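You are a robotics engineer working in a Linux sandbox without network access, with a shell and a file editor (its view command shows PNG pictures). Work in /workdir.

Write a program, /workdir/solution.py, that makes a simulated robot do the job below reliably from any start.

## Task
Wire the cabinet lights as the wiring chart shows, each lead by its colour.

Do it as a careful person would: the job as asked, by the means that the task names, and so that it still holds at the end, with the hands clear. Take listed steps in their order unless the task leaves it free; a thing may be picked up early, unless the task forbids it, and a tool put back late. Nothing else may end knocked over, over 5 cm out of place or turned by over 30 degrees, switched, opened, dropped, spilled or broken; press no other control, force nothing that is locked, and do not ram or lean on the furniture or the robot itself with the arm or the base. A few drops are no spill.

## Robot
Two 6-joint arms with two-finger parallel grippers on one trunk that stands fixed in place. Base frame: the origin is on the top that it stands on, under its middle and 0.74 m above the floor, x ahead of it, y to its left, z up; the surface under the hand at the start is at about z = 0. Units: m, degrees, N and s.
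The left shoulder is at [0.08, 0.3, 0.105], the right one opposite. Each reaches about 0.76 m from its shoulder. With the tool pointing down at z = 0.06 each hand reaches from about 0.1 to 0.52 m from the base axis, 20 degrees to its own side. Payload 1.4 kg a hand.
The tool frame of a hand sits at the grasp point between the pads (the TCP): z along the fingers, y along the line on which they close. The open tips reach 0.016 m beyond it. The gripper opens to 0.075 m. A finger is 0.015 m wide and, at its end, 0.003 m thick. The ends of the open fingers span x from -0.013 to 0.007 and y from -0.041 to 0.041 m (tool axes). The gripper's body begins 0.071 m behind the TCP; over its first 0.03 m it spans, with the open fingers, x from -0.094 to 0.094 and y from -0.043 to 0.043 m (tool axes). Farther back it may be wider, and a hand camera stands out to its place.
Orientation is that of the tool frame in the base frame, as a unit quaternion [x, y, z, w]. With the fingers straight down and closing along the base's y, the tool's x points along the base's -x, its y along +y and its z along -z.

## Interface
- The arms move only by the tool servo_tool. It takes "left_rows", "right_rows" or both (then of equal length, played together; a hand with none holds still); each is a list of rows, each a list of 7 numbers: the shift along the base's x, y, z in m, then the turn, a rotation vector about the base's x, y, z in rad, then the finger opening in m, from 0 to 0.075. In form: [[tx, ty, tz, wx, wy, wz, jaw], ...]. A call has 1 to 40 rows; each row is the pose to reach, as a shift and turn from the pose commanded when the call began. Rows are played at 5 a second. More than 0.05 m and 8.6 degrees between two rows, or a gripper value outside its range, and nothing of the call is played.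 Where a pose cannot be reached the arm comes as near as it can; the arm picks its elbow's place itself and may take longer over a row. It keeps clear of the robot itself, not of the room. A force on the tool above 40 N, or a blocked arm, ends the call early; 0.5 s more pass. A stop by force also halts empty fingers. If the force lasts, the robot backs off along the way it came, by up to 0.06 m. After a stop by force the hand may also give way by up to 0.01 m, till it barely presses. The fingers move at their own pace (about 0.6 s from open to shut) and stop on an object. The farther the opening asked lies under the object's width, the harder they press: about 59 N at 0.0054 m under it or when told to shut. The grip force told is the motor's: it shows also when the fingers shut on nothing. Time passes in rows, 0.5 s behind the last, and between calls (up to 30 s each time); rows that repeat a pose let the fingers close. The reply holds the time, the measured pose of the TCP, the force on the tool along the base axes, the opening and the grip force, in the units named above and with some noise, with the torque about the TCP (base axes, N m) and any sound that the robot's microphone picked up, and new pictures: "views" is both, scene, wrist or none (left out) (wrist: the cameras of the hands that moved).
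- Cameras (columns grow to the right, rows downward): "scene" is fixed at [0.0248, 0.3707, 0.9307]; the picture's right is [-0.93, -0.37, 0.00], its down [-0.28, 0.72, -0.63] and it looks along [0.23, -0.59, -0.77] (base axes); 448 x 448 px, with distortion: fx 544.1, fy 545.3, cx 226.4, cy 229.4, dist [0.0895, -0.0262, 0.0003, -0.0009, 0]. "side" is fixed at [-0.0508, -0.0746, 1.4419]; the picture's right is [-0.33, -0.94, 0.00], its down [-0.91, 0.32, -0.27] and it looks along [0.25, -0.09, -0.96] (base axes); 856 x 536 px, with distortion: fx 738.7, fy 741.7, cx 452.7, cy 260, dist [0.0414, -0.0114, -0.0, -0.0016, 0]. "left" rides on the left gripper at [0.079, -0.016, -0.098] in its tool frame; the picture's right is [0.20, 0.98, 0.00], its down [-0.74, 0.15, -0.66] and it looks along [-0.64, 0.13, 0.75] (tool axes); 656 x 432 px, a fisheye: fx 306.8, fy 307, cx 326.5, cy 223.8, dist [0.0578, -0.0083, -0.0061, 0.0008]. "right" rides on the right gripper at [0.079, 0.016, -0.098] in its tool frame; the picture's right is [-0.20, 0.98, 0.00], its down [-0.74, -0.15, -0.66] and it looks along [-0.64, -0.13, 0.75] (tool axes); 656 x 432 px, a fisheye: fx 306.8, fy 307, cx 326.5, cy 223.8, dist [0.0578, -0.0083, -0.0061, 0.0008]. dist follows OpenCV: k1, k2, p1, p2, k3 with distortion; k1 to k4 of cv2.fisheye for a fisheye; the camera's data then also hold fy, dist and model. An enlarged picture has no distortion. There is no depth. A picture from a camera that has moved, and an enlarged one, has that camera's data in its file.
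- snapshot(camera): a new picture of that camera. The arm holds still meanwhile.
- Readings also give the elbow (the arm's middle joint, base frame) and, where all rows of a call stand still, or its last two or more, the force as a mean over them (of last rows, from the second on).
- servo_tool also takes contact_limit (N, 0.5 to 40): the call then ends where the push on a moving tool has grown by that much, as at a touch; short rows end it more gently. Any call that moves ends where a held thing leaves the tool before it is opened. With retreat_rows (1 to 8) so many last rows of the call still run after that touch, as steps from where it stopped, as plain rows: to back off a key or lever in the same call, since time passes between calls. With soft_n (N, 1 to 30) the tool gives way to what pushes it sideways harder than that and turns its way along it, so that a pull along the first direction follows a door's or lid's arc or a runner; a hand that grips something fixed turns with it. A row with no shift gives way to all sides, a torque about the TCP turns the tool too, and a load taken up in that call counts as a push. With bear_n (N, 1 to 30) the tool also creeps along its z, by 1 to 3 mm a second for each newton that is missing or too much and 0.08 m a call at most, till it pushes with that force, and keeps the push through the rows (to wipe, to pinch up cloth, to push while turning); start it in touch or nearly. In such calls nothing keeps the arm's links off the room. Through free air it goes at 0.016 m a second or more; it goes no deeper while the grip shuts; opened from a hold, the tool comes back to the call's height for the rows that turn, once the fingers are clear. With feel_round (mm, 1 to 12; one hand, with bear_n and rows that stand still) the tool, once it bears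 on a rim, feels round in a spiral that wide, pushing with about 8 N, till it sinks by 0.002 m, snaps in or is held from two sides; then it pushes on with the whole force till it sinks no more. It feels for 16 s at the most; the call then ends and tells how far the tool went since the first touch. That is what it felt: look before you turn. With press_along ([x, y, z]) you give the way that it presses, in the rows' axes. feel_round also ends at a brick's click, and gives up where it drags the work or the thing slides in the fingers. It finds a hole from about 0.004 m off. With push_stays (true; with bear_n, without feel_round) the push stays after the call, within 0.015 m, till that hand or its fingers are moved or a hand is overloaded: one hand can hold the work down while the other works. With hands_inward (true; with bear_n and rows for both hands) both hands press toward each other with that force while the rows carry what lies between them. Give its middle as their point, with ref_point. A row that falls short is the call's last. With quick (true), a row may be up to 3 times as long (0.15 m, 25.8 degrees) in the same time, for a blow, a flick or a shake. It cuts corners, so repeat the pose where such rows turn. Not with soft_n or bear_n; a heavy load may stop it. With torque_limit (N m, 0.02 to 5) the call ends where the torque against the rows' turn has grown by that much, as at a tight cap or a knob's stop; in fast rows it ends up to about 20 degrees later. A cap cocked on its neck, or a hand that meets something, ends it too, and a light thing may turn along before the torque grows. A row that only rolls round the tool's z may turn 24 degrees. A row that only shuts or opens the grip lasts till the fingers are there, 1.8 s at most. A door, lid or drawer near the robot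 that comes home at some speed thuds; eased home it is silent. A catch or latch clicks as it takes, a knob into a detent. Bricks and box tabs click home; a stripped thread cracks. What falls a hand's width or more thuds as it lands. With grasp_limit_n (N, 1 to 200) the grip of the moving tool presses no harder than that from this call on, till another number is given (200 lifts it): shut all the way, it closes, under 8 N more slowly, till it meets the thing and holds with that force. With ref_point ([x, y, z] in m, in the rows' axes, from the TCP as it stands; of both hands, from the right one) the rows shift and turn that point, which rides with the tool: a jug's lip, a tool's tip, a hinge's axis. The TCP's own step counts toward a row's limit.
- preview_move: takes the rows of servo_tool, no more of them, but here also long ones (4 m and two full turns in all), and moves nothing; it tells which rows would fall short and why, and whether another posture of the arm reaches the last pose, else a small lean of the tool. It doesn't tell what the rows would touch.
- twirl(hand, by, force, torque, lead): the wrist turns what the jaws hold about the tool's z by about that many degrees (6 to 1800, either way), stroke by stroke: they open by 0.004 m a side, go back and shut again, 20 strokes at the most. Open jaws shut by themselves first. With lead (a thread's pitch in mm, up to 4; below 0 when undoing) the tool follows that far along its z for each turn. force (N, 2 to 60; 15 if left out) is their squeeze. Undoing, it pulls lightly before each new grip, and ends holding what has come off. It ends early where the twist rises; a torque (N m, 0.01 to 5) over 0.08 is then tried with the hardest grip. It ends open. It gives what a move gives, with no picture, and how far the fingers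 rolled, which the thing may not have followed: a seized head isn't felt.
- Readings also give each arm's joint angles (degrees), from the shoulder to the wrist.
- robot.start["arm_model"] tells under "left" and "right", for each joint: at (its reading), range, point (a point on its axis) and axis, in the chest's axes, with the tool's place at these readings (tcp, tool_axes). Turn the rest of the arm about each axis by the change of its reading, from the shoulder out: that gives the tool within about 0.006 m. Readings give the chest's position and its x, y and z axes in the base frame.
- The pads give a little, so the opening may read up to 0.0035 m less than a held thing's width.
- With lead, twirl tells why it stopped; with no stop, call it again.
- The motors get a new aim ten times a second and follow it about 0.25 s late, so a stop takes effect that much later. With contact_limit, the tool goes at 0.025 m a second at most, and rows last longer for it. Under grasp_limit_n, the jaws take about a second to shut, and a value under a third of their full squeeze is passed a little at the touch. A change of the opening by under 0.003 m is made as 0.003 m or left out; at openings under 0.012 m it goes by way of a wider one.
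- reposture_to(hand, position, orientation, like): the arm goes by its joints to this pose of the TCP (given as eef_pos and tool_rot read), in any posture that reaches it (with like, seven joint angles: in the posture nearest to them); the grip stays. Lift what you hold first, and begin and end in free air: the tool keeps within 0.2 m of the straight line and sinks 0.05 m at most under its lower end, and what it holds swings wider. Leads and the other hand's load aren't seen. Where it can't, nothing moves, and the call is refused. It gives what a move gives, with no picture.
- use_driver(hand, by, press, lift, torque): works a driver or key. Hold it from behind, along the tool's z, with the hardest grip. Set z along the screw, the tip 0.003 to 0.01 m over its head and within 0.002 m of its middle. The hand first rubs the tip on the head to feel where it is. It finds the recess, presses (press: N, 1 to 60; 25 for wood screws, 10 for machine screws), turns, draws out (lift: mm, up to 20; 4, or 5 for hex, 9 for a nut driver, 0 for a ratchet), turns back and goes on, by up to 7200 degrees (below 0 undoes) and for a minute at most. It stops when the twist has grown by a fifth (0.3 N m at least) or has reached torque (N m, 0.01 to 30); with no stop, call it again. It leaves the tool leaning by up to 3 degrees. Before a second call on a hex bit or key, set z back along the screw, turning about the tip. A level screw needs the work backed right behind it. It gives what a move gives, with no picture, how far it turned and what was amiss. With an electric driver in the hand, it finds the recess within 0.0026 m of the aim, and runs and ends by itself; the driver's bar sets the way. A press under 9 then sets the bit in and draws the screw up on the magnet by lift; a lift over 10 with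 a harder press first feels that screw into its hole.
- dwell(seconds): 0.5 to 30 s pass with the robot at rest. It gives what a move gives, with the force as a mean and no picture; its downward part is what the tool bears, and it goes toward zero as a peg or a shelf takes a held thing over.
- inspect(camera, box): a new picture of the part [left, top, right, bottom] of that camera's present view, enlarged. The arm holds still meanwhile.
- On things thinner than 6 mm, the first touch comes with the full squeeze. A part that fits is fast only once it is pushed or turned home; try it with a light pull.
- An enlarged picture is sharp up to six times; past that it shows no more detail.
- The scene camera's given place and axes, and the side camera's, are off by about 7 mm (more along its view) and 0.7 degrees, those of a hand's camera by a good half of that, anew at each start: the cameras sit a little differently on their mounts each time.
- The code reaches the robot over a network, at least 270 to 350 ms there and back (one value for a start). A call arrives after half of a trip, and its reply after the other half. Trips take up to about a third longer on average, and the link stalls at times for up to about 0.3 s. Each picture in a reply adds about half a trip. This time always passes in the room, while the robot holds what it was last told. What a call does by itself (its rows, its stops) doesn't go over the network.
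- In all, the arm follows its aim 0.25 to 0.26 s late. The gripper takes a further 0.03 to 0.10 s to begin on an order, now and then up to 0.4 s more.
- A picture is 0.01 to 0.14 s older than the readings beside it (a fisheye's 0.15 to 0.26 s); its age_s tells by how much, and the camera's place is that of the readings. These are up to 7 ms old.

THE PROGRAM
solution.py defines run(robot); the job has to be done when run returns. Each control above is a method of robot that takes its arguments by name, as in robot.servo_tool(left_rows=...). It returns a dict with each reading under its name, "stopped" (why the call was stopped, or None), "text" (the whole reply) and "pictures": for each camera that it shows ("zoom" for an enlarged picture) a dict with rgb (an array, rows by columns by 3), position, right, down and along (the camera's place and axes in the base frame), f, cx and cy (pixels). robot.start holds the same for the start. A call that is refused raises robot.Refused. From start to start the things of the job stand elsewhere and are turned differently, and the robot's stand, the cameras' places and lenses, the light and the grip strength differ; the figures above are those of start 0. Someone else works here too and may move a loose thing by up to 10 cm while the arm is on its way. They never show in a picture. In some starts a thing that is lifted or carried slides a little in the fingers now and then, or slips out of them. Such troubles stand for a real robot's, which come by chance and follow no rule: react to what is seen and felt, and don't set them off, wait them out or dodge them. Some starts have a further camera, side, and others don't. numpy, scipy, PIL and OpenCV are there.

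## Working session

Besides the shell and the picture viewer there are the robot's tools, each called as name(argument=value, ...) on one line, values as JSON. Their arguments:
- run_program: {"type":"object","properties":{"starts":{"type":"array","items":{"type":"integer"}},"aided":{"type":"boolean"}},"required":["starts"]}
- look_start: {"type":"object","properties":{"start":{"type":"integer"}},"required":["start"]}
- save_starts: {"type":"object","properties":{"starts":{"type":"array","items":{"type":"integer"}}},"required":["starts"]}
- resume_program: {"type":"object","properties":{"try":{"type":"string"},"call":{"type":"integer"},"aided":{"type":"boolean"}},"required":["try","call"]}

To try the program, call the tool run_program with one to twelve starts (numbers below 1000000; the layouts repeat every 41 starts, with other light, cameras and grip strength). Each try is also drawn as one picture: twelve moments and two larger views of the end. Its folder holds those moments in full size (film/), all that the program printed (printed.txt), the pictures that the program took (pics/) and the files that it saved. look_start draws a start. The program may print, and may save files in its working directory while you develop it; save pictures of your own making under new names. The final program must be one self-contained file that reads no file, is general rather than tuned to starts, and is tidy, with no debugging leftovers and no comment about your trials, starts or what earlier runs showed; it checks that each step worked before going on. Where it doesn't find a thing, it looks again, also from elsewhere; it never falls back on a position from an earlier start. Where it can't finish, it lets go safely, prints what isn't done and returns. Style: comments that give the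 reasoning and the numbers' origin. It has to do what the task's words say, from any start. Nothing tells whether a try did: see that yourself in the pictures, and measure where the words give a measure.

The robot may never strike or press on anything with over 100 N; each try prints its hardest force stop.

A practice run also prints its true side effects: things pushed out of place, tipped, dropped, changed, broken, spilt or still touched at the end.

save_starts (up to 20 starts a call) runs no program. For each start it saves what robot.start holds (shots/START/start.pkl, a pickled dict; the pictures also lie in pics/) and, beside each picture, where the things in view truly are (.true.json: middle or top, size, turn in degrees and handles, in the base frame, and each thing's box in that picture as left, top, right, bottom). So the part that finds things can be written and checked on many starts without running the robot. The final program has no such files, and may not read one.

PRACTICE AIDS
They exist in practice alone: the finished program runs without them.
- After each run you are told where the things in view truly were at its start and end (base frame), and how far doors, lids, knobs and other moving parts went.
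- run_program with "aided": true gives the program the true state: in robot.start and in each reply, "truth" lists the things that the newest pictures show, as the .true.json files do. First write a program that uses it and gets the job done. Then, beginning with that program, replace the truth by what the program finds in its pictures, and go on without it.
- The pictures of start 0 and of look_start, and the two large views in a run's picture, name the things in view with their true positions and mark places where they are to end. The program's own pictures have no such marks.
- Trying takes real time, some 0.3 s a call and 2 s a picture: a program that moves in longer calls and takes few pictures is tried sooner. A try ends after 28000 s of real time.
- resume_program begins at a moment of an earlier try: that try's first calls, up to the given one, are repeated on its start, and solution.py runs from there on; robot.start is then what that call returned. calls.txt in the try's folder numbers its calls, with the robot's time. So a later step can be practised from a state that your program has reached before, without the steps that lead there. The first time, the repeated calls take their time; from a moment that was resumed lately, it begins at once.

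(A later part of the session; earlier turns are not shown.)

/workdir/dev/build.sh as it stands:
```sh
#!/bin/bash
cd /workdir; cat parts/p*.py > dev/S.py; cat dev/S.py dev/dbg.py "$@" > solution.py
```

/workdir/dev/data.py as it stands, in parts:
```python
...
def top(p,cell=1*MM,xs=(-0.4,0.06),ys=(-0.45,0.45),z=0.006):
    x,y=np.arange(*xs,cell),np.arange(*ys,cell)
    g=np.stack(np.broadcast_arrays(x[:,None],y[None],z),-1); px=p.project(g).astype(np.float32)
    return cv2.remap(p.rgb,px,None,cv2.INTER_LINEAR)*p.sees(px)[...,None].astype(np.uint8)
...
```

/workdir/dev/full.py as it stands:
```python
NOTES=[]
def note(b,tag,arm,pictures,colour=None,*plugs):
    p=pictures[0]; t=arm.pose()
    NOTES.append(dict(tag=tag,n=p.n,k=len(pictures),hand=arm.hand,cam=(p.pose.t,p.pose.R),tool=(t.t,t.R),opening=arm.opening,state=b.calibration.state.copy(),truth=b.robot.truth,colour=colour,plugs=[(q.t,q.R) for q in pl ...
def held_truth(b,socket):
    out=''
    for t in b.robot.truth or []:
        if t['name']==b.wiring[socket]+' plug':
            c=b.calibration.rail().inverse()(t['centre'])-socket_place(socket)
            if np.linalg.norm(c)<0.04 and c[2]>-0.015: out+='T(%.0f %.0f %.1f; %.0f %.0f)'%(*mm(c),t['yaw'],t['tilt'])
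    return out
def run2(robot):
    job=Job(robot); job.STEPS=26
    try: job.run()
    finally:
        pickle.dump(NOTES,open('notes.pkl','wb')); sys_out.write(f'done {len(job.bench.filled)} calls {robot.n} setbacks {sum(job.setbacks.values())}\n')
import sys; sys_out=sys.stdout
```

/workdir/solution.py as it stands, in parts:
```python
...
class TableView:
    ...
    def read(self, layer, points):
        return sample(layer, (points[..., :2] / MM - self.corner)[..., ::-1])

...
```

```bash
cd /workdir && sed -n 261,500p parts/p9*.py
```

```text
        """The plugs of other leads that this one would cover, each with its socket; those that lead the way first."""
        found = []
        for other in COLOURS:
            plugs = self.bench.loose(other)
            first = self.turns(other, plugs)[:1]
            found += [(plug, socket) for plug, socket in first + [pair for pair in self.pairs(other, plugs) if pair not in first]
                      if other != colour and plug.score > SURE - 0.1 and self.under_loop(plug.pose, colour)]
        return found

    def next_lead(self):
        """A lead that is begun is finished; else the one with the least in its way. Setbacks pass the turn on."""
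        def cost(colour):
            return (3 * len(self.bench.open_sockets(colour)) + len(self.in_the_way(colour))
                    + 0.8 * self.setbacks[colour] - 1.5 * (self.made_way[colour] > 0))

        return min((colour for colour in COLOURS if self.bench.open_sockets(colour)), key=cost)

    def advance(self, colour):
        """One step with a lead: a plug into its socket, or something moved so that this can be done."""
        bench = self.bench
        plugs = bench.find(colour)
        print("plugs", self.robot.n, colour, [(round(p.score, 2), *mm(p.pose.t[:2]).round().tolist(), round(heading_of(p.pose) / DEG)) for p in plugs])  #D
        if not plugs:
            raise Setback(f"no loose {colour} plug is to be seen")
        if self.made_way[colour] < 4:
            for blocker, _ in self.in_the_way(colour):
                bench.look_at(blocker.pose(PLUG_NECK))
            for blocker, socket in self.in_the_way(colour):
                if blocker.view in bench.views:
                    self.made_way[colour] += 1
                    if self.draw_out(blocker) or self.move_aside(blocker, socket, colour):
                        return
        turns = self.turns(colour, bench.loose(colour, fresh=True))
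        for plug, socket in turns:
            if self.draw_out(plug) or bench.tries(plug) < 2 and self.plug_in(plug, socket):
                return
        if not any(self.move_aside(plug, socket) for plug, socket in turns):
            raise Setback(f"no hand reaches a {colour} plug")

    # -- Into the socket ----------------------------------------------------

    def ways_in(self, plug, socket):
        """The arms and grips that reach from where a plug lies into the socket, best first."""
        for lean in LEANS:
            grip = plugging_grip(lean)
            for arm in self.bench.nearest_arms(socket_place(socket)):
                if (arm.reaches(seated(socket, -0.01) @ grip, over_mat(socket, grip) @ grip)
                        and arm.reaches(plug @ grip, at_height(plug, CARRY_HEIGHT) @ grip)):
                    yield arm, grip

    def tip_covered(self, plug):
        return (any(under_plug(plug(PLUG_SHAPE), socket) for socket in self.bench.filled)
                or self.bench.clutter(plug @ Pose(8 * MM * X, np.eye(3)), PLUG_RADIUS, JAWS[1]) > CLEAN)

    def plug_in(self, sighting, socket):
        """Plugs it in from where it lies and looks whether it sits. False if it cannot be taken for that."""
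        bench, plug = self.bench, sighting.pose
        middle = plug @ Pose(PLUG_MIDDLE, np.eye(3))
        if bench.clutter(middle, PLUG_RADIUS, JAWS[0]) > CLEAN:
            bench.look_at(plug(PLUG_NECK))
        jaws = [jaw for jaw in JAWS if bench.clutter(middle, PLUG_RADIUS, jaw) < CLEAN]
        print("  clutter", [round(float(bench.clutter(middle, PLUG_RADIUS, jaw)), 2) for jaw in JAWS])  #D
        for arm, grip in self.ways_in(plug, socket) if jaws else ():
            jaw = next((jaw for jaw in jaws if self.hands.has_room(plug @ grip, jaw)), None)
            if not jaw:
                continue
            bench.use(arm)
            if not arm.stays_clear(at_height(plug, CARRY_HEIGHT) @ grip, plug @ grip):
                continue
            print("plug in", self.robot.n, sighting.colour, mm(plug.t[:2]), socket, arm.hand, dg(np.arcsin(grip.R[0, 2])), jaw, self.tip_covered(plug))  #D
            with bench.attempt(sighting, None):
                self.hands.plug_in(arm, sighting, grip, jaw, socket, self.tip_covered(plug))
            bench.filled.add(socket)
            self.drawn[sighting.colour] = 0
            if not self.sits(socket):
                raise Setback(f"the {sighting.colour} plug has not stayed in {socket}")
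            return True
        return False

    def sits(self, *sockets):
        """Looks whether these sockets hold their plugs, and pushes home any that stands out."""
        for socket, gap in self.bench.check(*sockets).items():
            # A plug that is home measures within 1.5 mm; before the snap it stands out by 4.
            if gap is not None and gap > 2.5 * MM and self.pressed[socket] < 2:
                self.pressed[socket] += 1
                for arm, grip in self.ways_in(seated(socket, gap), socket):
                    self.bench.use(arm)
                    print("press again", self.robot.n, socket, mm(gap))  #D
                    self.hands.press_again(arm, grip, socket, gap)
                    return self.sits(*sockets)
        return self.bench.filled.issuperset(sockets)

    # -- Out of the way -----------------------------------------------------

    def holds(self, sighting, frames, first):
        """Ways to take a lead at the frames of its trace from the first on, cleanest and nearest first."""
        bench, found = self.bench, []
        for k in range(first, len(frames) - 1, 2):
            radius = PLUG_RADIUS if k < 8 else CABLE_RADIUS
            found += [(max(bench.clutter(frames[k], radius, jaw), CLEAN / 2) + 0.0025 * k + 0.01 * (jaw != JAWS[0]), k, jaw)
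                      for jaw in JAWS]
        found.sort()
        skip = 2 * max(bench.tries(sighting) - 1, 0) % max(len(found), 1)  # what has failed is not tried alike again
        for _, k, jaw in found[skip:] + found[:skip]:
            for lean, turn, arm in product(np.array([10, 0, 22, -12, 33]) * DEG, (0, np.pi), bench.nearest_arms(frames[k].t)):
                grip = pinching_grip(lean, turn)
                if self.can_stand(arm, frames[k], grip, jaw):
                    yield arm, k, grip, jaw

    def can_stand(self, arm, frame, grip, jaw):
        return self.hands.has_room(frame @ grip, jaw) and arm.reaches(frame @ grip, frame.shifted(CARRY_HEIGHT * Z) @ grip)

    def takes_arm(self, arm, grip, *frames):
        """Clears the way for an arm; whether it can then go down at these frames."""
        self.bench.use(arm)
        return arm.stays_clear(*[frame.shifted(height * Z) @ grip for frame in frames for height in (CARRY_HEIGHT, 0)])

    def draw_out(self, sighting):
        """Pulls a plug out by its cable from under another lead. False if none lies on it, or it cannot be done.

        Lifted as it lies, it would take a loose lead along, or hook a wired one and pull its plugs out.
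        """
        bench, colour, view = self.bench, sighting.colour, sighting.view
        frames = view.trace(colour, sighting.pose)
        crossed = [k for k, other in view.crossings(colour, frames[:26]) if k <= NEAR_PLUG or not bench.open_sockets(other)]
        if not crossed or self.drawn[colour] >= 3:
            return False
        last = next(k for k in crossed if not any(k < further <= k + 6 for further in crossed))
        length = 5 * MM * last + 0.03  # till the tip is 2 cm past that lead
        print("  crossed", colour, view.crossings(colour, frames), len(frames))  #D
        for arm, k, grip, jaw in self.holds(sighting, frames, max(last + 3, 9)):
            hold = frames[k]
            for bend in np.array([0, 25, -25, 50, -50]) * DEG:
                end = hold @ Pose(rot(Z * bend) @ X * -length, rot(Z * bend))
                if (bench.slack(colour, end.t, 5 * MM * k) and self.can_stand(arm, end, grip, JAWS[0])
                        and self.takes_arm(arm, grip, hold, end)):
                    print("draw", self.robot.n, colour, mm(sighting.pose.t[:2]), "crossed", last, "hold", k, jaw, arm.hand, "to", mm(end.t[:2]), dg(bend))  #D
                    self.drawn[colour] += 1
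                    with bench.attempt(sighting, sighting.pose.shifted(end.t - hold.t)):
                        self.hands.pinch(arm, colour, hold, grip, jaw)
                        arm.move(*[frame.shifted(height * MM * Z) @ grip  # just over what else lies there
                                   for frame, height in ((hold, 13), (end, 13), (end, 3))], pace=0.012)
                        self.hands.let_go(arm)
                    return True
        return False

    def places(self, sighting, socket, keep_off):
        """Poses on the table to which a plug can be moved, best first: bare, near, and under no other lead."""
        bench, colour, plug = self.bench, sighting.colour, sighting.pose
        target, partner = socket_place(socket), next(other for other in bench.sockets_of(colour) if other != socket)
        side = np.sign(target[1] - socket_place(partner)[1])
        others = [one.pose.t for one in bench.loose(colour) if not overlap(one.pose, plug)]
        loops = [other for other in COLOURS if other == keep_off or not bench.open_sockets(other)]
        room = zone(range(-44, 21, 4), range(-22, 23, 4))
        found = []
        for x in (-0.05, -0.08, -0.11, -0.14, -0.185):
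            for y in np.arange(min(plug.t[1], target[1]) - 0.18, max(plug.t[1], target[1]) + 0.18, 0.02):
                for heading in np.array([0, -25, 25, -50, 50, -75, 75]) * DEG:
                    place = lying((x, y), heading)
                    if (overlap(place, plug) and abs(wrap(heading - heading_of(plug))) < 20 * DEG
                            or any(under_plug(place(PLUG_SHAPE), other) for other in bench.filled)
                            or not bench.slack(colour, place.t, 0.04)):
                        continue
                    crossing = any(side * (y - other[1]) < 0.04 for other in others or [socket_place(partner)] * (partner in bench.filled))
                    found.append((2 * (1 - bench.bareness(place(room))) + sum(self.under_loop(place, other) for other in loops)
                                  + 0.8 * np.linalg.norm(place.t - plug.t) + 0.6 * np.linalg.norm(place.t - target)
                                  + 0.06 * abs(heading) + 0.3 * crossing, place))
        return [place for _, place in sorted(found, key=lambda pair: pair[0])]

    def move_aside(self, sighting, socket, keep_off=None):
        """Lays a plug where it can be taken for its socket, and off the place of the lead keep_off. False if it cannot."""
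        bench, colour, plug = self.bench, sighting.colour, sighting.pose
        places = list(islice((place for place in self.places(sighting, socket, keep_off)[:200]
                              if any(self.ways_in(place, socket))), 25))
        frames, covered = sighting.view.trace(colour, plug), self.tip_covered(plug)
        for arm, k, grip, jaw in self.holds(sighting, frames[:22], 2):
            hold = frames[k]
            for place in places:
                end = place @ plug.inverse() @ hold
                if not self.can_stand(arm, end, grip, JAWS[0]):
                    continue
                if not self.takes_arm(arm, grip, hold, end):
                    break
                print("aside", self.robot.n, colour, keep_off, mm(plug.t[:2]), "hold", k, jaw, arm.hand, dg(heading_of(grip)), "to", places.index(place), mm(place.t[:2]), dg(heading_of(place)), covered)  #D
                with bench.attempt(sighting, place):
                    self.hands.pinch(arm, colour, hold, grip, jaw)
                    arm.move(*self.hands.lift(arm, hold, covered or k > 4),
                             *[end.shifted(height * Z) @ grip for height in (CARRY_HEIGHT - PLUG_RADIUS, 3 * MM)], pace=0.025)
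                    self.hands.let_go(arm)
                return True
        return False

    # -- The whole ----------------------------------------------------------

    def step(self):
        """Does the next thing. True once every plug is seen to sit."""
        bench, self.colour = self.bench, None
        if not bench.wiring:
            bench.prepare()
        if len(bench.filled) == len(SOCKETS) or any("pop" in arm.heard for arm in bench.arms):
            seen = [self.sits(*bench.sockets_of(colour)) for colour in dict.fromkeys(bench.wiring.values())]
            for arm in bench.arms:
                arm.heard = ""
            if all(seen):
                return True
        self.colour = self.next_lead()
        self.advance(self.colour)
        return False

    def recover(self):
        """Leaves the hands empty and above everything, as gently as it can be done."""
        self.bench.forget_views()
        for arm in self.bench.working:
            for step in (self.hands.put_down, self.hands.let_go, self.hands.let_go):
                with suppress(Setback):
                    step(arm)
                    break

    def run(self):
        bench, done = self.bench, False
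        for _ in range(self.STEPS):
            try:
                done = self.step()
            except Setback as setback:
                print("SETBACK", self.robot.n, end=" ")  #D
                print(f"Setback: {setback}.")
                self.setbacks[self.colour] += 1
                self.recover()
            if done or not bench.wiring and self.setbacks[None] > 1:
                break
        for arm in bench.working:
            with suppress(Setback):
                bench.park(arm)
        print("All four leads are wired as the chart shows." if done else
              "Not done: " + (", ".join(socket for socket in SOCKETS if socket not in bench.filled) or "the last check"))
```

```bash
cd /workdir && cat > dev/names.py <<'E'
import ast,sys,builtins,symtable
src=open(sys.argv[1]).read(); top=symtable.symtable(src,'x','exec')
defined={s.get_name() for s in top.get_symbols() if s.is_assigned() or s.is_imported() or s.is_namespace()}
used=set()
def walk(t):
    for s in t.get_symbols():
        if s.is_referenced() and (s.is_global() or t is top):
            used.add(s.get_name())
            if s.get_name() not in defined and not hasattr(builtins,s.get_name()): print('undefined',s.get_name(),'in',t.get_name())
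        if t is not top and t.get_type()=='function' and s.is_local() and s.is_assigned() and not s.is_referenced() and s.get_name()!='_' and not any(s.get_name() in [x.get_name() for x in c.get_symbols()] for c in t.get_children()): print('unused local',s.get_name(),'in',t.get_name())
    for c in t.get_children(): walk(c)
walk(top)
print('unused globals',sorted(defined-used))
tree=ast.parse(src)
attrs={n.attr for n in ast.walk(tree) if isinstance(n,ast.Attribute) and isinstance(n.ctx,ast.Load)}
defs={n.name for c in ast.walk(tree) if isinstance(c,ast.ClassDef) for n in c.body if isinstance(n,ast.FunctionDef)}
stores={n.attr for n in ast.walk(tree) if isinstance(n,ast.Attribute) and isinstance(n.ctx,ast.Store)}
cv={t.id for c in ast.walk(tree) if isinstance(c,ast.ClassDef) for n in c.body if isinstance(n,ast.Assign) for x in n.targets for t in ast.walk(x) if isinstance(t,ast.Name)}
print('unused methods/attrs',sorted((defs|stores|cv)-attrs))
own={n.attr for n in ast.walk(tree) if isinstance(n,ast.Attribute) and isinstance(n.ctx,ast.Load) and ((isinstance(n.value,ast.Name) and n.value.id in('self','bench','arm','view','picture','calibration','push','chain')) or (isinstance(n.value,ast.Attribute) and n.value.attr in('bench','hands','arm','calibration','chain','view')))}
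print('unknown attrs',sorted(own-defs-stores-cv))
E
bash dev/build.sh dev/full.py && python dev/names.py solution.py; cat dev/ev.sh; cat dev/t32.py; cat dev/data.py
```

```text
unused local pixels in pixel_motion
unused local angles in lathe
unused local hull in outline
unused local outside in outline
unused local inside in outline
unused local d in genexpr
unused local edge in crossings
unused local step in nudge
unused local anchor in find
unused local depth in __call__
unused local radius in holds
unused globals ['Replay', 'brief', 'run']
unused methods/attrs ['__call__', '__getattr__', '__init__', '__matmul__', 'ray']
unknown attrs []
#!/bin/bash
# top-level events of a run
grep -E "^(plug in|aside|draw|press again|SETBACK|Trace|A push|Not done|All four)|pop|thud|UNSEEN|missed|hidden" runs/$1/out.txt | sed -E 's/ +/ /g; s/\.[0-9]*( |\])/\1/g; s/array//; s/the //g; s/; commanded.*//; s/stopped in row//; s/Setback: //' | cut -c1-${2:-110}
from data import *
from mont import montage
from show import draw
import sys
# python dev/t32.py cols size run:lo-hi ...   every picture of the notes in these ranges
cols,size=int(sys.argv[1]),int(sys.argv[2]); ims=[];lab=[]
for a in sys.argv[3:]:
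    run,rng=a.split(':')[:2]; tags=a.split(':')[2].split(',') if a.count(':')>1 else ['hover','low','held','near','check','survey','retake']
    lo,hi=map(int,rng.split('-'))
    for r,n,ps,tool,T in load(run,tags):
        if not lo<=n['n']<=hi: continue
        p=ps[-1]; im=p.rgb[...,::-1].copy()
        if p.fisheye and n['tag']=='hover':
            c=p.project(Pose(*n['plugs'][0])(PLUG_MIDDLE)); x0,y0=np.clip(c-80,0,[656-160,432-160]).astype(int)
            im=cv2.resize(im[y0:y0+160,x0:x0+160],None,fx=3,fy=3,interpolation=cv2.INTER_CUBIC); p.centre=(p.centre-[x0,y0]+0.5)*3-0.5; p.f=p.f*3; p.usable=cv2.resize(p.usable[y0:y0+160,x0:x0+160],None,fx=3,fy=3,interpolation=0)
        if n['tag'] in('survey',): im=top(p,xs=(-0.33,0.07),ys=(p.pose.t[1]-0.25,p.pose.t[1]+0.25))[::-1,::-1,::-1].copy()
        else:
            for q,col in zip(n['plugs'],((0,255,0),(0,200,255))): draw(p,Pose(*q),n['colour'] if n['colour'] else 'red',col,im)
        s=size/max(im.shape[:2]); im=cv2.resize(im,None,fx=s,fy=s,interpolation=cv2.INTER_AREA)
        c=np.zeros((size,size,3),np.uint8); c[:im.shape[0],:im.shape[1]]=im[:size,:size]
        ims.append(c); lab.append(f"{r.split('start')[1]}:{n['n']} {n['tag']}")
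print(len(ims)); cv2.imwrite('dev/m.png',montage(ims[:30],cols,1,lab))
from S import *
import pickle,glob
np.set_printoptions(suppress=True,linewidth=200,precision=2)
def load(pattern,tags):
    for r in sorted(glob.glob('/workdir/runs/'+pattern)):
        try: N=pickle.load(open(r+'/notes.pkl','rb'))
        except FileNotFoundError: continue
        L=pickle.load(open(r+'/log.pkl','rb'))
        for n in N:
            if n['tag'] not in tags: continue
            ps=[Picture(list(L[n['n']+i][2]['pictures'].values())[0]) for i in range(n['k'])]
            tool=Pose(*n['tool'])
            for p in ps: p.pose=Pose(*n['cam']); blank_out_hand(p,tool,n['opening'],0.02)
            rail=Pose([*n['state'][:2],0],rot(Z*n['state'][2]))
            T=[]
            for t in n['truth'] or []:
                if 'plug' in t['name']:
                    R=rot(Z*((t['yaw']+90)*DEG-n['state'][2])); T.append((t['name'].split()[0],Pose(rail.inverse()(t['centre'])+13*MM*R@X,R)))
            yield r.split('/')[-1],n,ps,tool,T
def top(p,cell=1*MM,xs=(-0.4,0.06),ys=(-0.45,0.45),z=0.006):
    x,y=np.arange(*xs,cell),np.arange(*ys,cell)
    g=np.stack(np.broadcast_arrays(x[:,None],y[None],z),-1); px=p.project(g).astype(np.float32)
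    return cv2.remap(p.rgb,px,None,cv2.INTER_LINEAR)*p.sees(px)[...,None].astype(np.uint8)
def cached(pattern,tags):
    for f in sorted(glob.glob('/workdir/dev/cache/'+pattern+'.pkl')):
        for d in pickle.load(open(f,'rb')):
            if d['tag'] not in tags: continue
            R=d['pose'][1]
            p=Picture(dict(rgb=d['rgb'],position=d['pose'][0],right=R[:,0],down=R[:,1],along=R[:,2],f=d['f'][0],fy=d['f'][1],cx=d['centre'][0],cy=d['centre'][1],model='fisheye',dist=d['dist']))
            p.usable=d['usable'].copy()
            for s in d['done']: p.blank_out(seated(s)(PLUG_SHAPE[::2]),0.01)
            yield d,p
```

run_program(starts=[1,0,25,14,16,12,5,7], aided=true)

```text
start 1: the program ran to its end; ended at 639 s after 400 calls; force stops 0; side effects: none; picture: runs/021_start1/film.png
truly, at the start (base frame, m): grey lead middle [0.276, 0.198, 0.002]; grey plug middle [0.388, 0.19, 0.006], turned -120.0 degrees; grey plug middle [0.338, 0.104, 0.006], turned -121.0 degrees; black lead middle [0.2, 0.296, 0.002]; black plug middle [0.296, 0.369, 0.006], turned -69.0 degrees; black plug middle [0.3, 0.269, 0.006], turned -77.0 degrees; white lead middle [0.214, -0.288, 0.002]; white plug middle [0.294, -0.208, 0.006], turned -71.0 degrees; white plug middle [0.326, -0.303, 0.006], turned -71.0 degrees; red lead middle [0.192, -0.064, 0.002]; red plug middle [0.252, 0.031, 0.006], turned -59.0 degrees; red plug middle [0.304, -0.054, 0.006], turned -59.0 degrees; pine offcut middle [0.665, -0.44, 0.01], turned -87.0 degrees; pine offcut middle [0.66, 0.48, 0.01], turned -92.0 degrees; wiring chart middle [0.686, -0.012, 0.133], turned -90.0 degrees
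truly, at the end (base frame, m): grey lead middle [0.328, 0.338, 0.014]; grey plug middle [0.427, 0.395, 0.03], turned -90.0 degrees; grey plug middle [0.427, 0.285, 0.03], turned -90.0 degrees; black lead middle [0.327, 0.157, 0.017]; black plug middle [0.427, 0.205, 0.03], turned -90.0 degrees; black plug middle [0.427, 0.106, 0.03], turned -90.0 degrees; white lead middle [0.327, 0.008, 0.014]; white plug middle [0.427, 0.054, 0.029], turned -90.0 degrees; white plug middle [0.427, -0.04, 0.03], turned -90.0 degrees; red lead middle [0.329, -0.249, 0.015]; red plug middle [0.427, -0.18, 0.031], turned -90.0 degrees; red plug middle [0.427, -0.315, 0.03], turned -90.0 degrees; pine offcut middle [0.665, -0.44, 0.01], turned -87.0 degrees; pine offcut middle [0.66, 0.48, 0.01], turned -92.0 degrees
done 8 calls 400 setbacks 0
real 1075 cpu 52

start 0: the program ran to its end; ended at 764 s after 446 calls; force stops 0; side effects: none; picture: runs/021_start0/film.png
truly, at the start (base frame, m): grey lead middle [0.257, -0.252, 0.003]; grey plug middle [0.336, -0.165, 0.006], turned -64.0 degrees; grey plug middle [0.363, -0.258, 0.006], turned -67.0 degrees; black lead middle [0.191, -0.036, 0.002]; black plug middle [0.253, 0.057, 0.006], turned -60.0 degrees; black plug middle [0.303, -0.029, 0.006], turned -60.0 degrees; white lead middle [0.162, -0.555, 0.002]; white plug middle [0.218, -0.458, 0.006], turned -56.0 degrees; white plug middle [0.273, -0.54, 0.006], turned -56.0 degrees; red lead middle [0.248, -0.353, 0.003]; red plug middle [0.35, -0.324, 0.006], turned -104.0 degrees; red plug middle [0.342, -0.425, 0.006], turned -106.0 degrees; wiring chart middle [0.649, -0.273, 0.133], turned -91.0 degrees; pine offcut middle [0.66, 0.18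, 0.01], turned -92.0 degrees
truly, at the end (base frame, m): grey lead middle [0.366, -0.021, 0.03]; grey plug middle [0.424, 0.094, 0.03], turned -87.0 degrees; grey plug middle [0.426, -0.015, 0.029], turned -90.0 degrees; black lead middle [0.331, -0.14, 0.017]; black plug middle [0.426, -0.094, 0.03], turned -93.0 degrees; black plug middle [0.427, -0.195, 0.03], turned -88.0 degrees; white lead middle [0.326, -0.291, 0.015]; white plug middle [0.427, -0.246, 0.03], turned -90.0 degrees; white plug middle [0.425, -0.34, 0.031], turned -90.0 degrees; red lead middle [0.33, -0.541, 0.014]; red plug middle [0.427, -0.48, 0.03], turned -90.0 degrees; red plug middle [0.427, -0.615, 0.03], turned -89.0 degrees; wiring chart middle [0.649, -0.273, 0.133], turned -91.0 degrees; pine offcut middle [0.66, 0.18, 0.01], turned -92.0 degrees
done 8 calls 446 setbacks 1
real 1303 cpu 47

start 25: the program ran to its end; ended at 744 s after 440 calls; force stops 0; side effects: none; picture: runs/021_start25/film.png
truly, at the start (base frame, m): grey lead middle [0.261, 0.166, 0.002]; grey plug middle [0.371, 0.193, 0.006], turned -103.0 degrees; grey plug middle [0.349, 0.095, 0.006], turned -103.0 degrees; black lead middle [0.17, 0.172, 0.003]; black plug middle [0.255, 0.245, 0.006], turned -76.0 degrees; black plug middle [0.28, 0.148, 0.006], turned -75.0 degrees; white lead middle [0.305, -0.287, 0.002]; white plug middle [0.4, -0.226, 0.006], turned -84.0 degrees; white plug middle [0.411, -0.325, 0.006], turned -84.0 degrees; red lead middle [0.27, 0.029, 0.002]; red plug middle [0.382, 0.018, 0.006], turned -122.0 degrees; red plug middle [0.329, -0.067, 0.006], turned -122.0 degrees; pine offcut middle [0.665, -0.44, 0.01], turned -87.0 degrees; pine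 offcut middle [0.66, 0.48, 0.01], turned -92.0 degrees; wiring chart middle [0.677, 0.014, 0.133], turned -89.0 degrees
truly, at the end (base frame, m): grey lead middle [0.331, 0.329, 0.012]; grey plug middle [0.427, 0.395, 0.03], turned -91.0 degrees; grey plug middle [0.427, 0.285, 0.03], turned -90.0 degrees; black lead middle [0.347, 0.134, 0.015]; black plug middle [0.427, 0.106, 0.03], turned -90.0 degrees; black plug middle [0.427, 0.205, 0.03], turned -90.0 degrees; white lead middle [0.327, 0.009, 0.016]; white plug middle [0.427, 0.054, 0.03], turned -91.0 degrees; white plug middle [0.426, -0.04, 0.031], turned -91.0 degrees; red lead middle [0.329, -0.247, 0.014]; red plug middle [0.427, -0.18, 0.03], turned -90.0 degrees; red plug middle [0.427, -0.315, 0.03], turned -89.0 degrees; pine offcut middle [0.665, -0.44, 0.01], turned -87.0 degrees; pine offcut middle [0.66, 0.48, 0.01], turned -92.0 degrees
done 8 calls 440 setbacks 2
real 1199 cpu 44

start 14: the program ran to its end; ended at 900 s after 570 calls; force stops 0; side effects: none; picture: runs/021_start14/film.png
truly, at the start (base frame, m): grey lead middle [0.313, -0.116, 0.003]; grey plug middle [0.416, -0.069, 0.006], turned -93.0 degrees; grey plug middle [0.411, -0.17, 0.006], turned -93.0 degrees; black lead middle [0.307, -0.063, 0.002]; black plug middle [0.403, -0.006, 0.006], turned -86.0 degrees; black plug middle [0.411, -0.105, 0.006], turned -86.0 degrees; white lead middle [0.287, -0.522, 0.002]; white plug middle [0.4, -0.528, 0.006], turned -120.0 degrees; white plug middle [0.351, -0.615, 0.006], turned -120.0 degrees; red lead middle [0.226, -0.424, 0.002]; red plug middle [0.275, -0.323, 0.006], turned -52.0 degrees; red plug middle [0.337, -0.402, 0.006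], turned -52.0 degrees; wiring chart middle [0.656, -0.267, 0.133], turned -92.0 degrees; pine offcut middle [0.66, 0.18, 0.01], turned -92.0 degrees
truly, at the end (base frame, m): grey lead middle [0.327, 0.041, 0.014]; grey plug middle [0.427, 0.095, 0.03], turned -90.0 degrees; grey plug middle [0.427, -0.015, 0.03], turned -90.0 degrees; black lead middle [0.34, -0.111, 0.015]; black plug middle [0.427, -0.095, 0.031], turned -92.0 degrees; black plug middle [0.425, -0.193, 0.03], turned -93.0 degrees; white lead middle [0.327, -0.293, 0.015]; white plug middle [0.427, -0.246, 0.03], turned -90.0 degrees; white plug middle [0.427, -0.34, 0.03], turned -89.0 degrees; red lead middle [0.329, -0.549, 0.015]; red plug middle [0.427, -0.48, 0.03], turned -90.0 degrees; red plug middle [0.426, -0.615, 0.031], turned -89.0 degrees; wiring chart middle [0.656, -0.267, 0.133], turned -92.0 degrees; pine offcut middle [0.66, 0.18, 0.01], turned -92.0 degrees
done 8 calls 570 setbacks 7
real 1546 cpu 53

start 16: the program ran to its end; ended at 588 s after 362 calls; force stops 0; side effects: none; picture: runs/021_start16/film.png
truly, at the start (base frame, m): grey lead middle [0.234, 0.074, 0.004]; grey plug middle [0.334, 0.122, 0.006], turned -95.0 degrees; grey plug middle [0.335, 0.023, 0.006], turned -91.0 degrees; black lead middle [0.169, 0.212, 0.002]; black plug middle [0.247, 0.293, 0.006], turned -70.0 degrees; black plug middle [0.281, 0.199, 0.006], turned -70.0 degrees; white lead middle [0.267, -0.296, 0.002]; white plug middle [0.369, -0.248, 0.006], turned -91.0 degrees; white plug middle [0.368, -0.348, 0.006], turned -91.0 degrees; red lead middle [0.289, 0.063, 0.002]; red plug middle [0.401, 0.064, 0.006], turned -116.0 degrees; red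 plug middle [0.358, -0.027, 0.006], turned -112.0 degrees; pine offcut middle [0.665, -0.44, 0.01], turned -87.0 degrees; pine offcut middle [0.66, 0.48, 0.01], turned -92.0 degrees; wiring chart middle [0.665, 0.025, 0.133], turned -89.0 degrees
truly, at the end (base frame, m): grey lead middle [0.327, 0.34, 0.014]; grey plug middle [0.427, 0.395, 0.03], turned -90.0 degrees; grey plug middle [0.427, 0.285, 0.03], turned -89.0 degrees; black lead middle [0.327, 0.154, 0.015]; black plug middle [0.427, 0.205, 0.03], turned -90.0 degrees; black plug middle [0.427, 0.106, 0.03], turned -89.0 degrees; white lead middle [0.327, 0.009, 0.016]; white plug middle [0.427, 0.054, 0.03], turned -90.0 degrees; white plug middle [0.427, -0.04, 0.031], turned -90.0 degrees; red lead middle [0.329, -0.246, 0.015]; red plug middle [0.427, -0.18, 0.03], turned -91.0 degrees; red plug middle [0.427, -0.315, 0.031], turned -90.0 degrees; pine offcut middle [0.66, 0.48, 0.01], turned -92.0 degrees; pine offcut middle [0.665, -0.44, 0.01], turned -87.0 degrees
done 8 calls 362 setbacks 0
real 1036 cpu 35

start 12: the program ran to its end; ended at 782 s after 488 calls; force stops 0; side effects: none; picture: runs/021_start12/film.png
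truly, at the start (base frame, m): grey lead middle [0.277, 0.14, 0.002]; grey plug middle [0.39, 0.136, 0.006], turned -118.0 degrees; grey plug middle [0.343, 0.048, 0.006], turned -118.0 degrees; black lead middle [0.223, 0.354, 0.002]; black plug middle [0.331, 0.385, 0.006], turned -100.0 degrees; black plug middle [0.314, 0.287, 0.006], turned -100.0 degrees; white lead middle [0.16, -0.107, 0.003]; white plug middle [0.273, -0.106, 0.007], turned -116.0 degrees; white plug middle [0.228, -0.196, 0.006], turned -116.0 degrees; red lead middle [0.278, -0.098, 0.002]; red plug middle [0.375, -0.04, 0.006], turned -86.0 degrees; red plug middle [0.383, -0.14, 0.006], turned -86.0 degrees; pine offcut middle [0.665, -0.44, 0.01], turned -87.0 degrees; pine offcut middle [0.66, 0.48, 0.01], turned -92.0 degrees; wiring chart middle [0.644, 0.006, 0.133], turned -91.0 degrees
truly, at the end (base frame, m): grey lead middle [0.327, 0.343, 0.014]; grey plug middle [0.427, 0.395, 0.03], turned -90.0 degrees; grey plug middle [0.427, 0.285, 0.03], turned -90.0 degrees; black lead middle [0.327, 0.156, 0.015]; black plug middle [0.427, 0.205, 0.03], turned -90.0 degrees; black plug middle [0.427, 0.106, 0.03], turned -90.0 degrees; white lead middle [0.327, 0.008, 0.016]; white plug middle [0.426, 0.054, 0.031], turned -89.0 degrees; white plug middle [0.427, -0.04, 0.03], turned -90.0 degrees; red lead middle [0.329, -0.247, 0.014]; red plug middle [0.427, -0.18, 0.03], turned -90.0 degrees; red plug middle [0.427, -0.315, 0.03], turned -90.0 degrees; pine offcut middle [0.665, -0.44, 0.01], turned -87.0 degrees; pine offcut middle [0.66, 0.48, 0.01], turned -92.0 degrees
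done 8 calls 488 setbacks 3
real 1342 cpu 42

start 5: the program ran to its end; ended at 1057 s after 610 calls; force stops 0; side effects: none; picture: runs/021_start5/film.png
truly, at the start (base frame, m): grey lead middle [0.26, 0.022, 0.003]; grey plug middle [0.319, 0.118, 0.006], turned -57.0 degrees; grey plug middle [0.372, 0.035, 0.007], turned -58.0 degrees; black lead middle [0.227, 0.268, 0.002]; black plug middle [0.276, 0.369, 0.006], turned -52.0 degrees; black plug middle [0.338, 0.291, 0.006], turned -52.0 degrees; white lead middle [0.288, -0.354, 0.002]; white plug middle [0.365, -0.272, 0.006], turned -70.0 degrees; white plug middle [0.4, -0.366, 0.006], turned -70.0 degrees; red lead middle [0.293, -0.036, 0.003]; red plug middle [0.404, -0.014, 0.006], turned -105.0 degrees; red plug middle [0.377, -0.111, 0.006], turned -106.0 degrees; pine offcut middle [0.665, -0.44, 0.01], turned -87.0 degrees; pine offcut middle [0.66, 0.48, 0.01], turned -92.0 degrees; wiring chart middle [0.653, 0.003, 0.133], turned -89.0 degrees
truly, at the end (base frame, m): grey lead middle [0.328, 0.345, 0.013]; grey plug middle [0.427, 0.395, 0.03], turned -90.0 degrees; grey plug middle [0.427, 0.285, 0.03], turned -90.0 degrees; black lead middle [0.329, 0.144, 0.012]; black plug middle [0.427, 0.205, 0.03], turned -90.0 degrees; black plug middle [0.426, 0.106, 0.029], turned -89.0 degrees; white lead middle [0.327, 0.007, 0.014]; white plug middle [0.427, 0.054, 0.03], turned -90.0 degrees; white plug middle [0.427, -0.04, 0.03], turned -90.0 degrees; red lead middle [0.331, -0.232, 0.014]; red plug middle [0.427, -0.18, 0.03], turned -90.0 degrees; red plug middle [0.426, -0.314, 0.03], turned -93.0 degrees; pine offcut middle [0.665, -0.44, 0.01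], turned -87.0 degrees; pine offcut middle [0.66, 0.48, 0.01], turned -92.0 degrees
done 8 calls 610 setbacks 7
real 1713 cpu 150

start 7: the program ran to its end; ended at 1037 s after 599 calls; force stops 1, the hardest at 69 N; side effects: none; picture: runs/021_start7/film.png
truly, at the start (base frame, m): grey lead middle [0.185, -0.231, 0.002]; grey plug middle [0.277, -0.167, 0.006], turned -81.0 degrees; grey plug middle [0.292, -0.266, 0.006], turned -82.0 degrees; black lead middle [0.246, 0.001, 0.002]; black plug middle [0.358, 0.007, 0.006], turned -113.0 degrees; black plug middle [0.319, -0.085, 0.006], turned -113.0 degrees; white lead middle [0.258, -0.561, 0.002]; white plug middle [0.335, -0.479, 0.006], turned -69.0 degrees; white plug middle [0.37, -0.572, 0.006], turned -69.0 degrees; red lead middle [0.203, -0.339, 0.002]; red plug middle [0.311, -0.305, 0.006], turned -100.0 degrees; red plug middle [0.293, -0.403, 0.006], turned -100.0 degrees; wiring chart middle [0.61, -0.286, 0.133], turned -89.0 degrees; pine offcut middle [0.61, 0.18, 0.01], turned -92.0 degrees
truly, at the end (base frame, m): grey lead middle [0.284, 0.02, 0.017]; grey plug middle [0.376, 0.094, 0.03], turned -87.0 degrees; grey plug middle [0.377, -0.015, 0.03], turned 91.0 degrees; black lead middle [0.292, -0.105, 0.016]; black plug middle [0.377, -0.095, 0.03], turned -90.0 degrees; black plug middle [0.377, -0.194, 0.03], turned -90.0 degrees; white lead middle [0.277, -0.293, 0.015]; white plug middle [0.377, -0.246, 0.03], turned -90.0 degrees; white plug middle [0.377, -0.34, 0.03], turned -89.0 degrees; red lead middle [0.279, -0.549, 0.015]; red plug middle [0.377, -0.48, 0.03], turned -89.0 degrees; red plug middle [0.377, -0.615, 0.03], turned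 -90.0 degrees; wiring chart middle [0.61, -0.286, 0.133], turned -89.0 degrees; pine offcut middle [0.61, 0.18, 0.01], turned -92.0 degrees
done 8 calls 599 setbacks 9
real 1688 cpu 64
```

```bash
cd /workdir; for s in 0 25 14 12; do echo "== $s"; bash dev/ev.sh 021_start$s 140; done; grep -h "  chart" runs/021_start*/out.txt
```

```text
== 0
aside 20 grey black [-88 123] hold 2 0 right -0 to 0 [-67 223] -0 False
plug in 34 black [-123 257] DIMMER IN right 22 0 False
plug in 70 black [-179 342] DRIVER B right 22 0 False
plug in 105 grey [-75 226] SPOT IN left 22 0 False
aside 143 grey None [-77 53] hold 6 0 right -0 to 0 [-37 233] -0 True
plug in 157 grey [-28 236] DRIVER A right 22 0 False
SETBACK 177 something is in right hand's way.
plug in 184 grey [-40 262] DRIVER A right 22 0 False
aside 222 white red [-153 -251] hold 2 0 right -0 to 0 [-172 -211] -0 False
plug in 239 red [-150 58] SHORT BAR IN right 22 0 False
plug in 285 red [-158 -22] LONG BAR LINK right 22 0 False
plug in 317 white [-209 -172] DIMMER OUT right 22 0 False
plug in 350 white [-176 -215] LONG BAR IN right 22 0 True
press again 406 DRIVER A 2.7
All four leads are wired as chart shows.
== 25
plug in 21 grey [-51 170 ] SPOT IN left 22 0 False
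plug in 55 grey [-103 76] DRIVER A left 22 0 False
plug in 87 black [-211 275] DIMMER IN left 22 0 False
SETBACK 106 something is in left hand's way.
plug in 113 black [-50 82] DIMMER IN left 22 0 False
draw 148 black [-116 281 ] crossed 8 hold 11 0 left to [-129 153] 0.0
SETBACK 154 fingers did not shut on what they should.
draw 160 black [-113 279] crossed 8 hold 11 0 left to [-125 152] 0.0
aside 173 black None [-130 209] hold 2 0 left 180 to 24 [-71 214] 50 False
plug in 187 black [-85 217] DRIVER B left 22 0 False
aside 226 white red [ -23 -244 ] hold 2 0 right -0 to 0 [ -37 -164] -0 False
aside 244 white red [ -12 -346] hold 2 0 right -0 to 0 [ -67 -366] -0 True
plug in 261 red [-97 -95] SHORT BAR IN right 22 0 False
plug in 294 red [-87 -77] LONG BAR LINK right 22 0 False
aside 323 white None [ -37 -156] hold 4 0 right -0 to 0 [ -37 -116] -0 False
plug in 340 white [ -38 -110] DIMMER OUT right 22 0 False
draw 373 white [-115 -244] crossed 9 hold 12 0 right to [-139 -111] -25.0
plug in 387 white [-132 -175] LONG BAR IN right 22 0 False
All four leads are wired as chart shows.
== 14
aside 27 grey black [-17 212] hold 2 0 right -0 to 0 [-37 312] -0 False
aside 42 grey black [-11 105] hold 2 0 right -0 to 0 [-37 225] -0 True
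plug in 54 black [-14 175] DIMMER IN right 22 0 True
plug in 85 black [-24 275] DRIVER B right 22 0 False
plug in 119 grey [-37 317] SPOT IN left 22 0 False
SETBACK 131 grey plug has moved in fingers.
plug in 144 grey [-79 387] SPOT IN left 22 0 False
draw 177 grey [-33 216] crossed 14 hold 17 0 right to [-176 282] -50.0
 text 184 heard: pop
 missed 184 [-7 10 -1] [ 2 2 -0] 3.9293765408777004
 missed 185 [-4 7 0] [ 2 1 -0] 6.6670833203133135
SETBACK 185 right arm did not get there.
 missed 188 [ 9 -13 -1] [ 0 -4 1] 2.906888370749727
draw 214 grey [-110 194] crossed 9 hold 12 0 right to [-191 306] 0.0
SETBACK 219 fingers did not shut on what they should.
draw 225 grey [-112 192] crossed 9 hold 12 0 right to [-191 305] 0.0
SETBACK 231 fingers did not shut on what they should.
plug in 237 black [-73 237 ] DRIVER B right 22 0 False
plug in 271 grey [-110 150] DRIVER A left 22 0 False
SETBACK 291 something is in left hand's way.
plug in 299 grey [-48 257] DRIVER A right 22 0 True
aside 333 red white [-151 -31] hold 2 0 right -0 to 0 [-172 0] -0 False
plug in 347 white [ -25 -256] DIMMER OUT right 22 0 False
plug in 381 white [-108 -240] LONG BAR IN right 22 0 False
plug in 419 red [ -89 -115] SHORT BAR IN right 22 0 False
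SETBACK 438 something is in right hand's way.
 missed 439 [ 5 -4 -0] [-0 -1 0] 1.9519221295943137
plug in 452 red [ -47 -340 ] SHORT BAR IN right 22 0 False
SETBACK 470 something is in right hand's way.
plug in 480 red [ -48 -332] SHORT BAR IN right 22 0 False
plug in 515 red [-177 -76] LONG BAR LINK right 16 0 False
All four leads are wired as chart shows.
== 12
plug in 21 red [ -40 -159] SHORT BAR IN right 22 0 False
draw 100 white [-139 -201] crossed 7 hold 10 0 right to [-230 -126] 0.0
plug in 112 red [-66 -63] LONG BAR LINK right 22 0 False
aside 149 grey black [-34 108] hold 2 0 left -0 to 0 [-37 228] -0 False
plug in 162 black [-110 263] DIMMER IN left 22 0 False
plug in 193 black [-106 354] DRIVER B left 22 0 False
plug in 227 grey [-39 231] SPOT IN left 22 0 False
draw 261 grey [-107 102] crossed 17 hold 20 0 left to [-153 311] -25.0
SETBACK 266 fingers did not shut on what they should.
draw 272 grey [-110 103] crossed 17 hold 20 0 left to [-137 316] -25.0
SETBACK 277 fingers did not shut on what they should.
draw 283 grey [-110 105] crossed 16 hold 19 0 left to [-134 308] -25.0
plug in 295 grey [-120 203] DRIVER A left 22 0 False
plug in 329 white [-189 -161] DIMMER OUT left 22 0 False
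 missed 339 [-2 7 4] [0 1 0] 2.1931712199461306
plug in 366 white [-203 -220 ] LONG BAR IN left 22 0 False
SETBACK 408 something is in left hand's way.
plug in 419 white [-48 -57] LONG BAR IN right 22 0 False
 missed 447 [5 1 5] [ 0 -1 -0] 3.271085446759225
All four leads are wired as chart shows.
  chart [-0.51 -0.47 -1.28 -1.29  0.17  0.17 -0.83 -0.77] [-0.09 -0.11 -0.07 -0.06 -0.07 -0.07  0.74  0.63] [ 194  140  100   50   23  -25  -98 -169]
  chart [-0.46 -0.46 -1.23 -1.21  0.12  0.11 -0.8  -0.78] [-0.12 -0.12 -0.07 -0.06 -0.06 -0.06  0.68  0.64] [ 147   94   56    9  -16  -61 -127 -192]
  chart [-0.53 -0.47 -1.23 -1.27  0.18  0.18 -0.82 -0.82] [-0.09 -0.09 -0.05 -0.06 -0.07 -0.07  0.75  0.73] [ 179  122   81   30    3  -45 -118 -189]
  chart [-0.46 -0.47 -1.12 -1.15  0.13  0.13 -0.81 -0.81] [-0.11 -0.1  -0.04 -0.04 -0.06 -0.07  0.71  0.7 ] [ 200  145  105   56   30  -17  -88 -157]
  chart [-0.48 -0.48 -1.18 -1.25  0.15  0.15 -0.81 -0.8 ] [-0.08 -0.1  -0.04 -0.05 -0.07 -0.07  0.73  0.69] [ 197  142  102   53   27  -20  -90 -157]
  chart [-0.46 -0.46 -1.1  -1.06  0.09  0.1  -0.73 -0.68] [-0.11 -0.11 -0.06 -0.06 -0.06 -0.06  0.56  0.49] [ 183  128   89   40   14  -31  -99 -164]
  chart [-0.53 -0.5  -1.25 -1.3   0.17  0.16 -0.82 -0.77] [-0.08 -0.11 -0.05 -0.07 -0.07 -0.07  0.76  0.64] [ 175  119   78   28    1  -47 -118 -187]
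  chart [-0.46 -0.46 -1.1  -1.13  0.12  0.11 -0.77 -0.75] [-0.1  -0.1  -0.06 -0.05 -0.06 -0.06  0.64  0.6 ] [ 180  125   85   36   10  -37 -107 -174]
```

```bash
cd /workdir && for s in 5 7; do echo "== $s"; bash dev/ev.sh 021_start$s 140; done
```

```text
== 5
aside 21 grey black [-106 108] hold 2 0 left -0 to 0 [-67 228] -0 False
plug in 35 black [-89 281] DIMMER IN left 22 0 False
plug in 70 black [-160 350] DRIVER B left 22 0 False
plug in 105 grey [-69 239] SPOT IN left 22 0 False
aside 144 grey None [-62 51] hold 6 0 left -0 to 0 [-37 231] -0 False
draw 158 grey [-38 235] crossed 8 hold 11 0 left to [-165 218 ] 0.0
aside 171 grey None [-103 234] hold 10 0 left -0 to 0 [-37 254] -0 False
aside 184 red grey [ -9 233] hold 2 0 left -0 to 0 [-101 230 ] 50 True
 UNSEEN 214 left 0 0.0
aside 215 grey None [-292 708] hold 10 0 left -0 to 4 [-97 304] -0 True
 missed 216 [ 10 7 -56] [-12 -5 71] 1.4866068747318506
 UNSEEN 218 left 0 0.0
SETBACK 223 fingers did not shut on what they should.
 missed 228 [-11 -34 36] [ 20 3 -74] 2.7910571473905725
 UNSEEN 230 left 0 0.0
 UNSEEN 239 left 0 0.0
SETBACK 242 no hand reaches a grey plug.
 UNSEEN 245 left 0 0.0
 UNSEEN 251 left 0 0.0
 UNSEEN 263 left 0 0.0
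 UNSEEN 272 left 0 0.0
SETBACK 272 no loose grey plug is to be seen.
 UNSEEN 287 left 0 0.0
aside 288 grey None [-290 707] hold 20 0 left -0 to 0 [-67 324] -0 True
 missed 289 [ 49 4 -60] [-12 -6 83] 1.8601075237738276
 missed 290 [ 39 4 -43] [-7 -6 62] 2.1118712081942874
SETBACK 290 left arm did not get there.
 UNSEEN 293 left 0 0.0
 UNSEEN 296 left 0 0.0
 UNSEEN 299 left 0 0.0
SETBACK 299 no hand reaches a grey plug.
 UNSEEN 302 left 0 0.0
 UNSEEN 305 left 0 0.0
 UNSEEN 314 left 0 0.0
 UNSEEN 326 left 0 0.0
SETBACK 329 no loose grey plug is to be seen.
 UNSEEN 344 left 0 0.0
aside 345 grey None [-239 690] hold 20 0 left 180 to 13 [-38 299 ] -25 False
 UNSEEN 347 left 0 0.0
SETBACK 352 fingers did not shut on what they should.
aside 362 white red [ -60 -285] hold 2 0 right -0 to 0 [ -37 -165] -0 False
plug in 377 red [-123 40] SHORT BAR IN right 16 0 False
plug in 416 red [-101 -75] LONG BAR LINK right 22 0 False
plug in 447 white [ -20 -154] DIMMER OUT right 22 0 False
 UNSEEN 505 left 0 0.0
aside 513 white None [-158 -277] hold 4 0 right -0 to 0 [ -67 -157] -0 False
plug in 526 white [ -73 -169 ] LONG BAR IN right 22 0 False
plug in 558 grey [-55 142 ] DRIVER A left 22 0 False
All four leads are wired as chart shows.
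== 7
aside 23 grey black [-95 117] hold 2 0 right -0 to 0 [-37 237] -0 False
plug in 36 black [-56 189 ] DIMMER IN right 22 0 False
plug in 66 black [-15 285] DRIVER B right 22 0 False
aside 96 grey None [ -4 250] hold 4 0 left 180 to 7 [-38 295] 25 True
plug in 116 grey [-36 296] SPOT IN left 22 0 False
draw 148 grey [-106 60] crossed 8 hold 11 0 right to [-131 186] 0.0
SETBACK 154 fingers did not shut on what they should.
draw 160 grey [-107 59] crossed 8 hold 11 0 right to [-121 186] 0.0
SETBACK 167 fingers did not shut on what they should.
draw 173 grey [-113 57] crossed 9 hold 12 0 right to [-124 195] 0.0
SETBACK 178 fingers did not shut on what they should.
aside 184 grey None [-113 58] hold 12 0 right 180 to 4 [-38 232] -25 False
SETBACK 190 fingers did not shut on what they should.
aside 196 grey None [-114 59] hold 12 0 right 180 to 5 [-38 233] -25 False
SETBACK 202 fingers did not shut on what they should.
aside 208 grey None [-109 60] hold 10 0 right -0 to 0 [-37 240] -0 False
SETBACK 214 fingers did not shut on what they should.
aside 223 red white [-62 -26] hold 2 0 right -0 to 0 [ -37 -100] -0 False
plug in 236 white [ -39 -192] DIMMER OUT right 22 0 False
plug in 271 white [ -59 -222] LONG BAR IN right 22 0 False
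plug in 303 red [ -79 -124] SHORT BAR IN right 22 0 False
plug in 337 red [ -46 -100] LONG BAR LINK right 22 0 False
aside 371 grey None [-110 59] hold 14 0 right 180 to 7 [-38 234] -25 False
SETBACK 377 fingers did not shut on what they should.
aside 384 grey None [-112 58] hold 20 0 left -0 to 0 [-37 238] -0 False
 missed 392 [-4 6 2 ] [2 1 0] 13.57976435730753
SETBACK 393 left arm did not get there.
 missed 395 [-4 4 9] [1 0 0] 5.47905101272109
 text 397 heard: pop, pop
 missed 397 [ 9 -8 -0] [-1 -1 -0] 4.27668095606862
aside 405 grey None [-50 175] hold 4 0 right 180 to 3 [-38 270] -25 True
 UNSEEN 407 right 0 14.8
plug in 438 black [ -7 227] DIMMER IN right 36 0 True
 UNSEEN 443 right 0 3.5
aside 472 black None [-51 247] hold 6 0 right -0 to 0 [-37 204] -0 True
SETBACK 478 right arm was stopped:  1 (right hand): force on tool passed its limit at 69 N (readings are from after stop)
aside 487 grey black [-78 53] hold 2 0 right 180 to 4 [-38 287] -25 True
plug in 501 black [-23 246] DRIVER B right 22 0 False
aside 532 grey None [ -4 257] hold 2 0 right 180 to 0 [-38 231] -25 True
 missed 534 [ 0 51 -27] [ -9 -10 105] 5.561474624593733
plug in 548 grey [-31 230] DRIVER A right 22 0 False
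All four leads are wired as chart shows.
```

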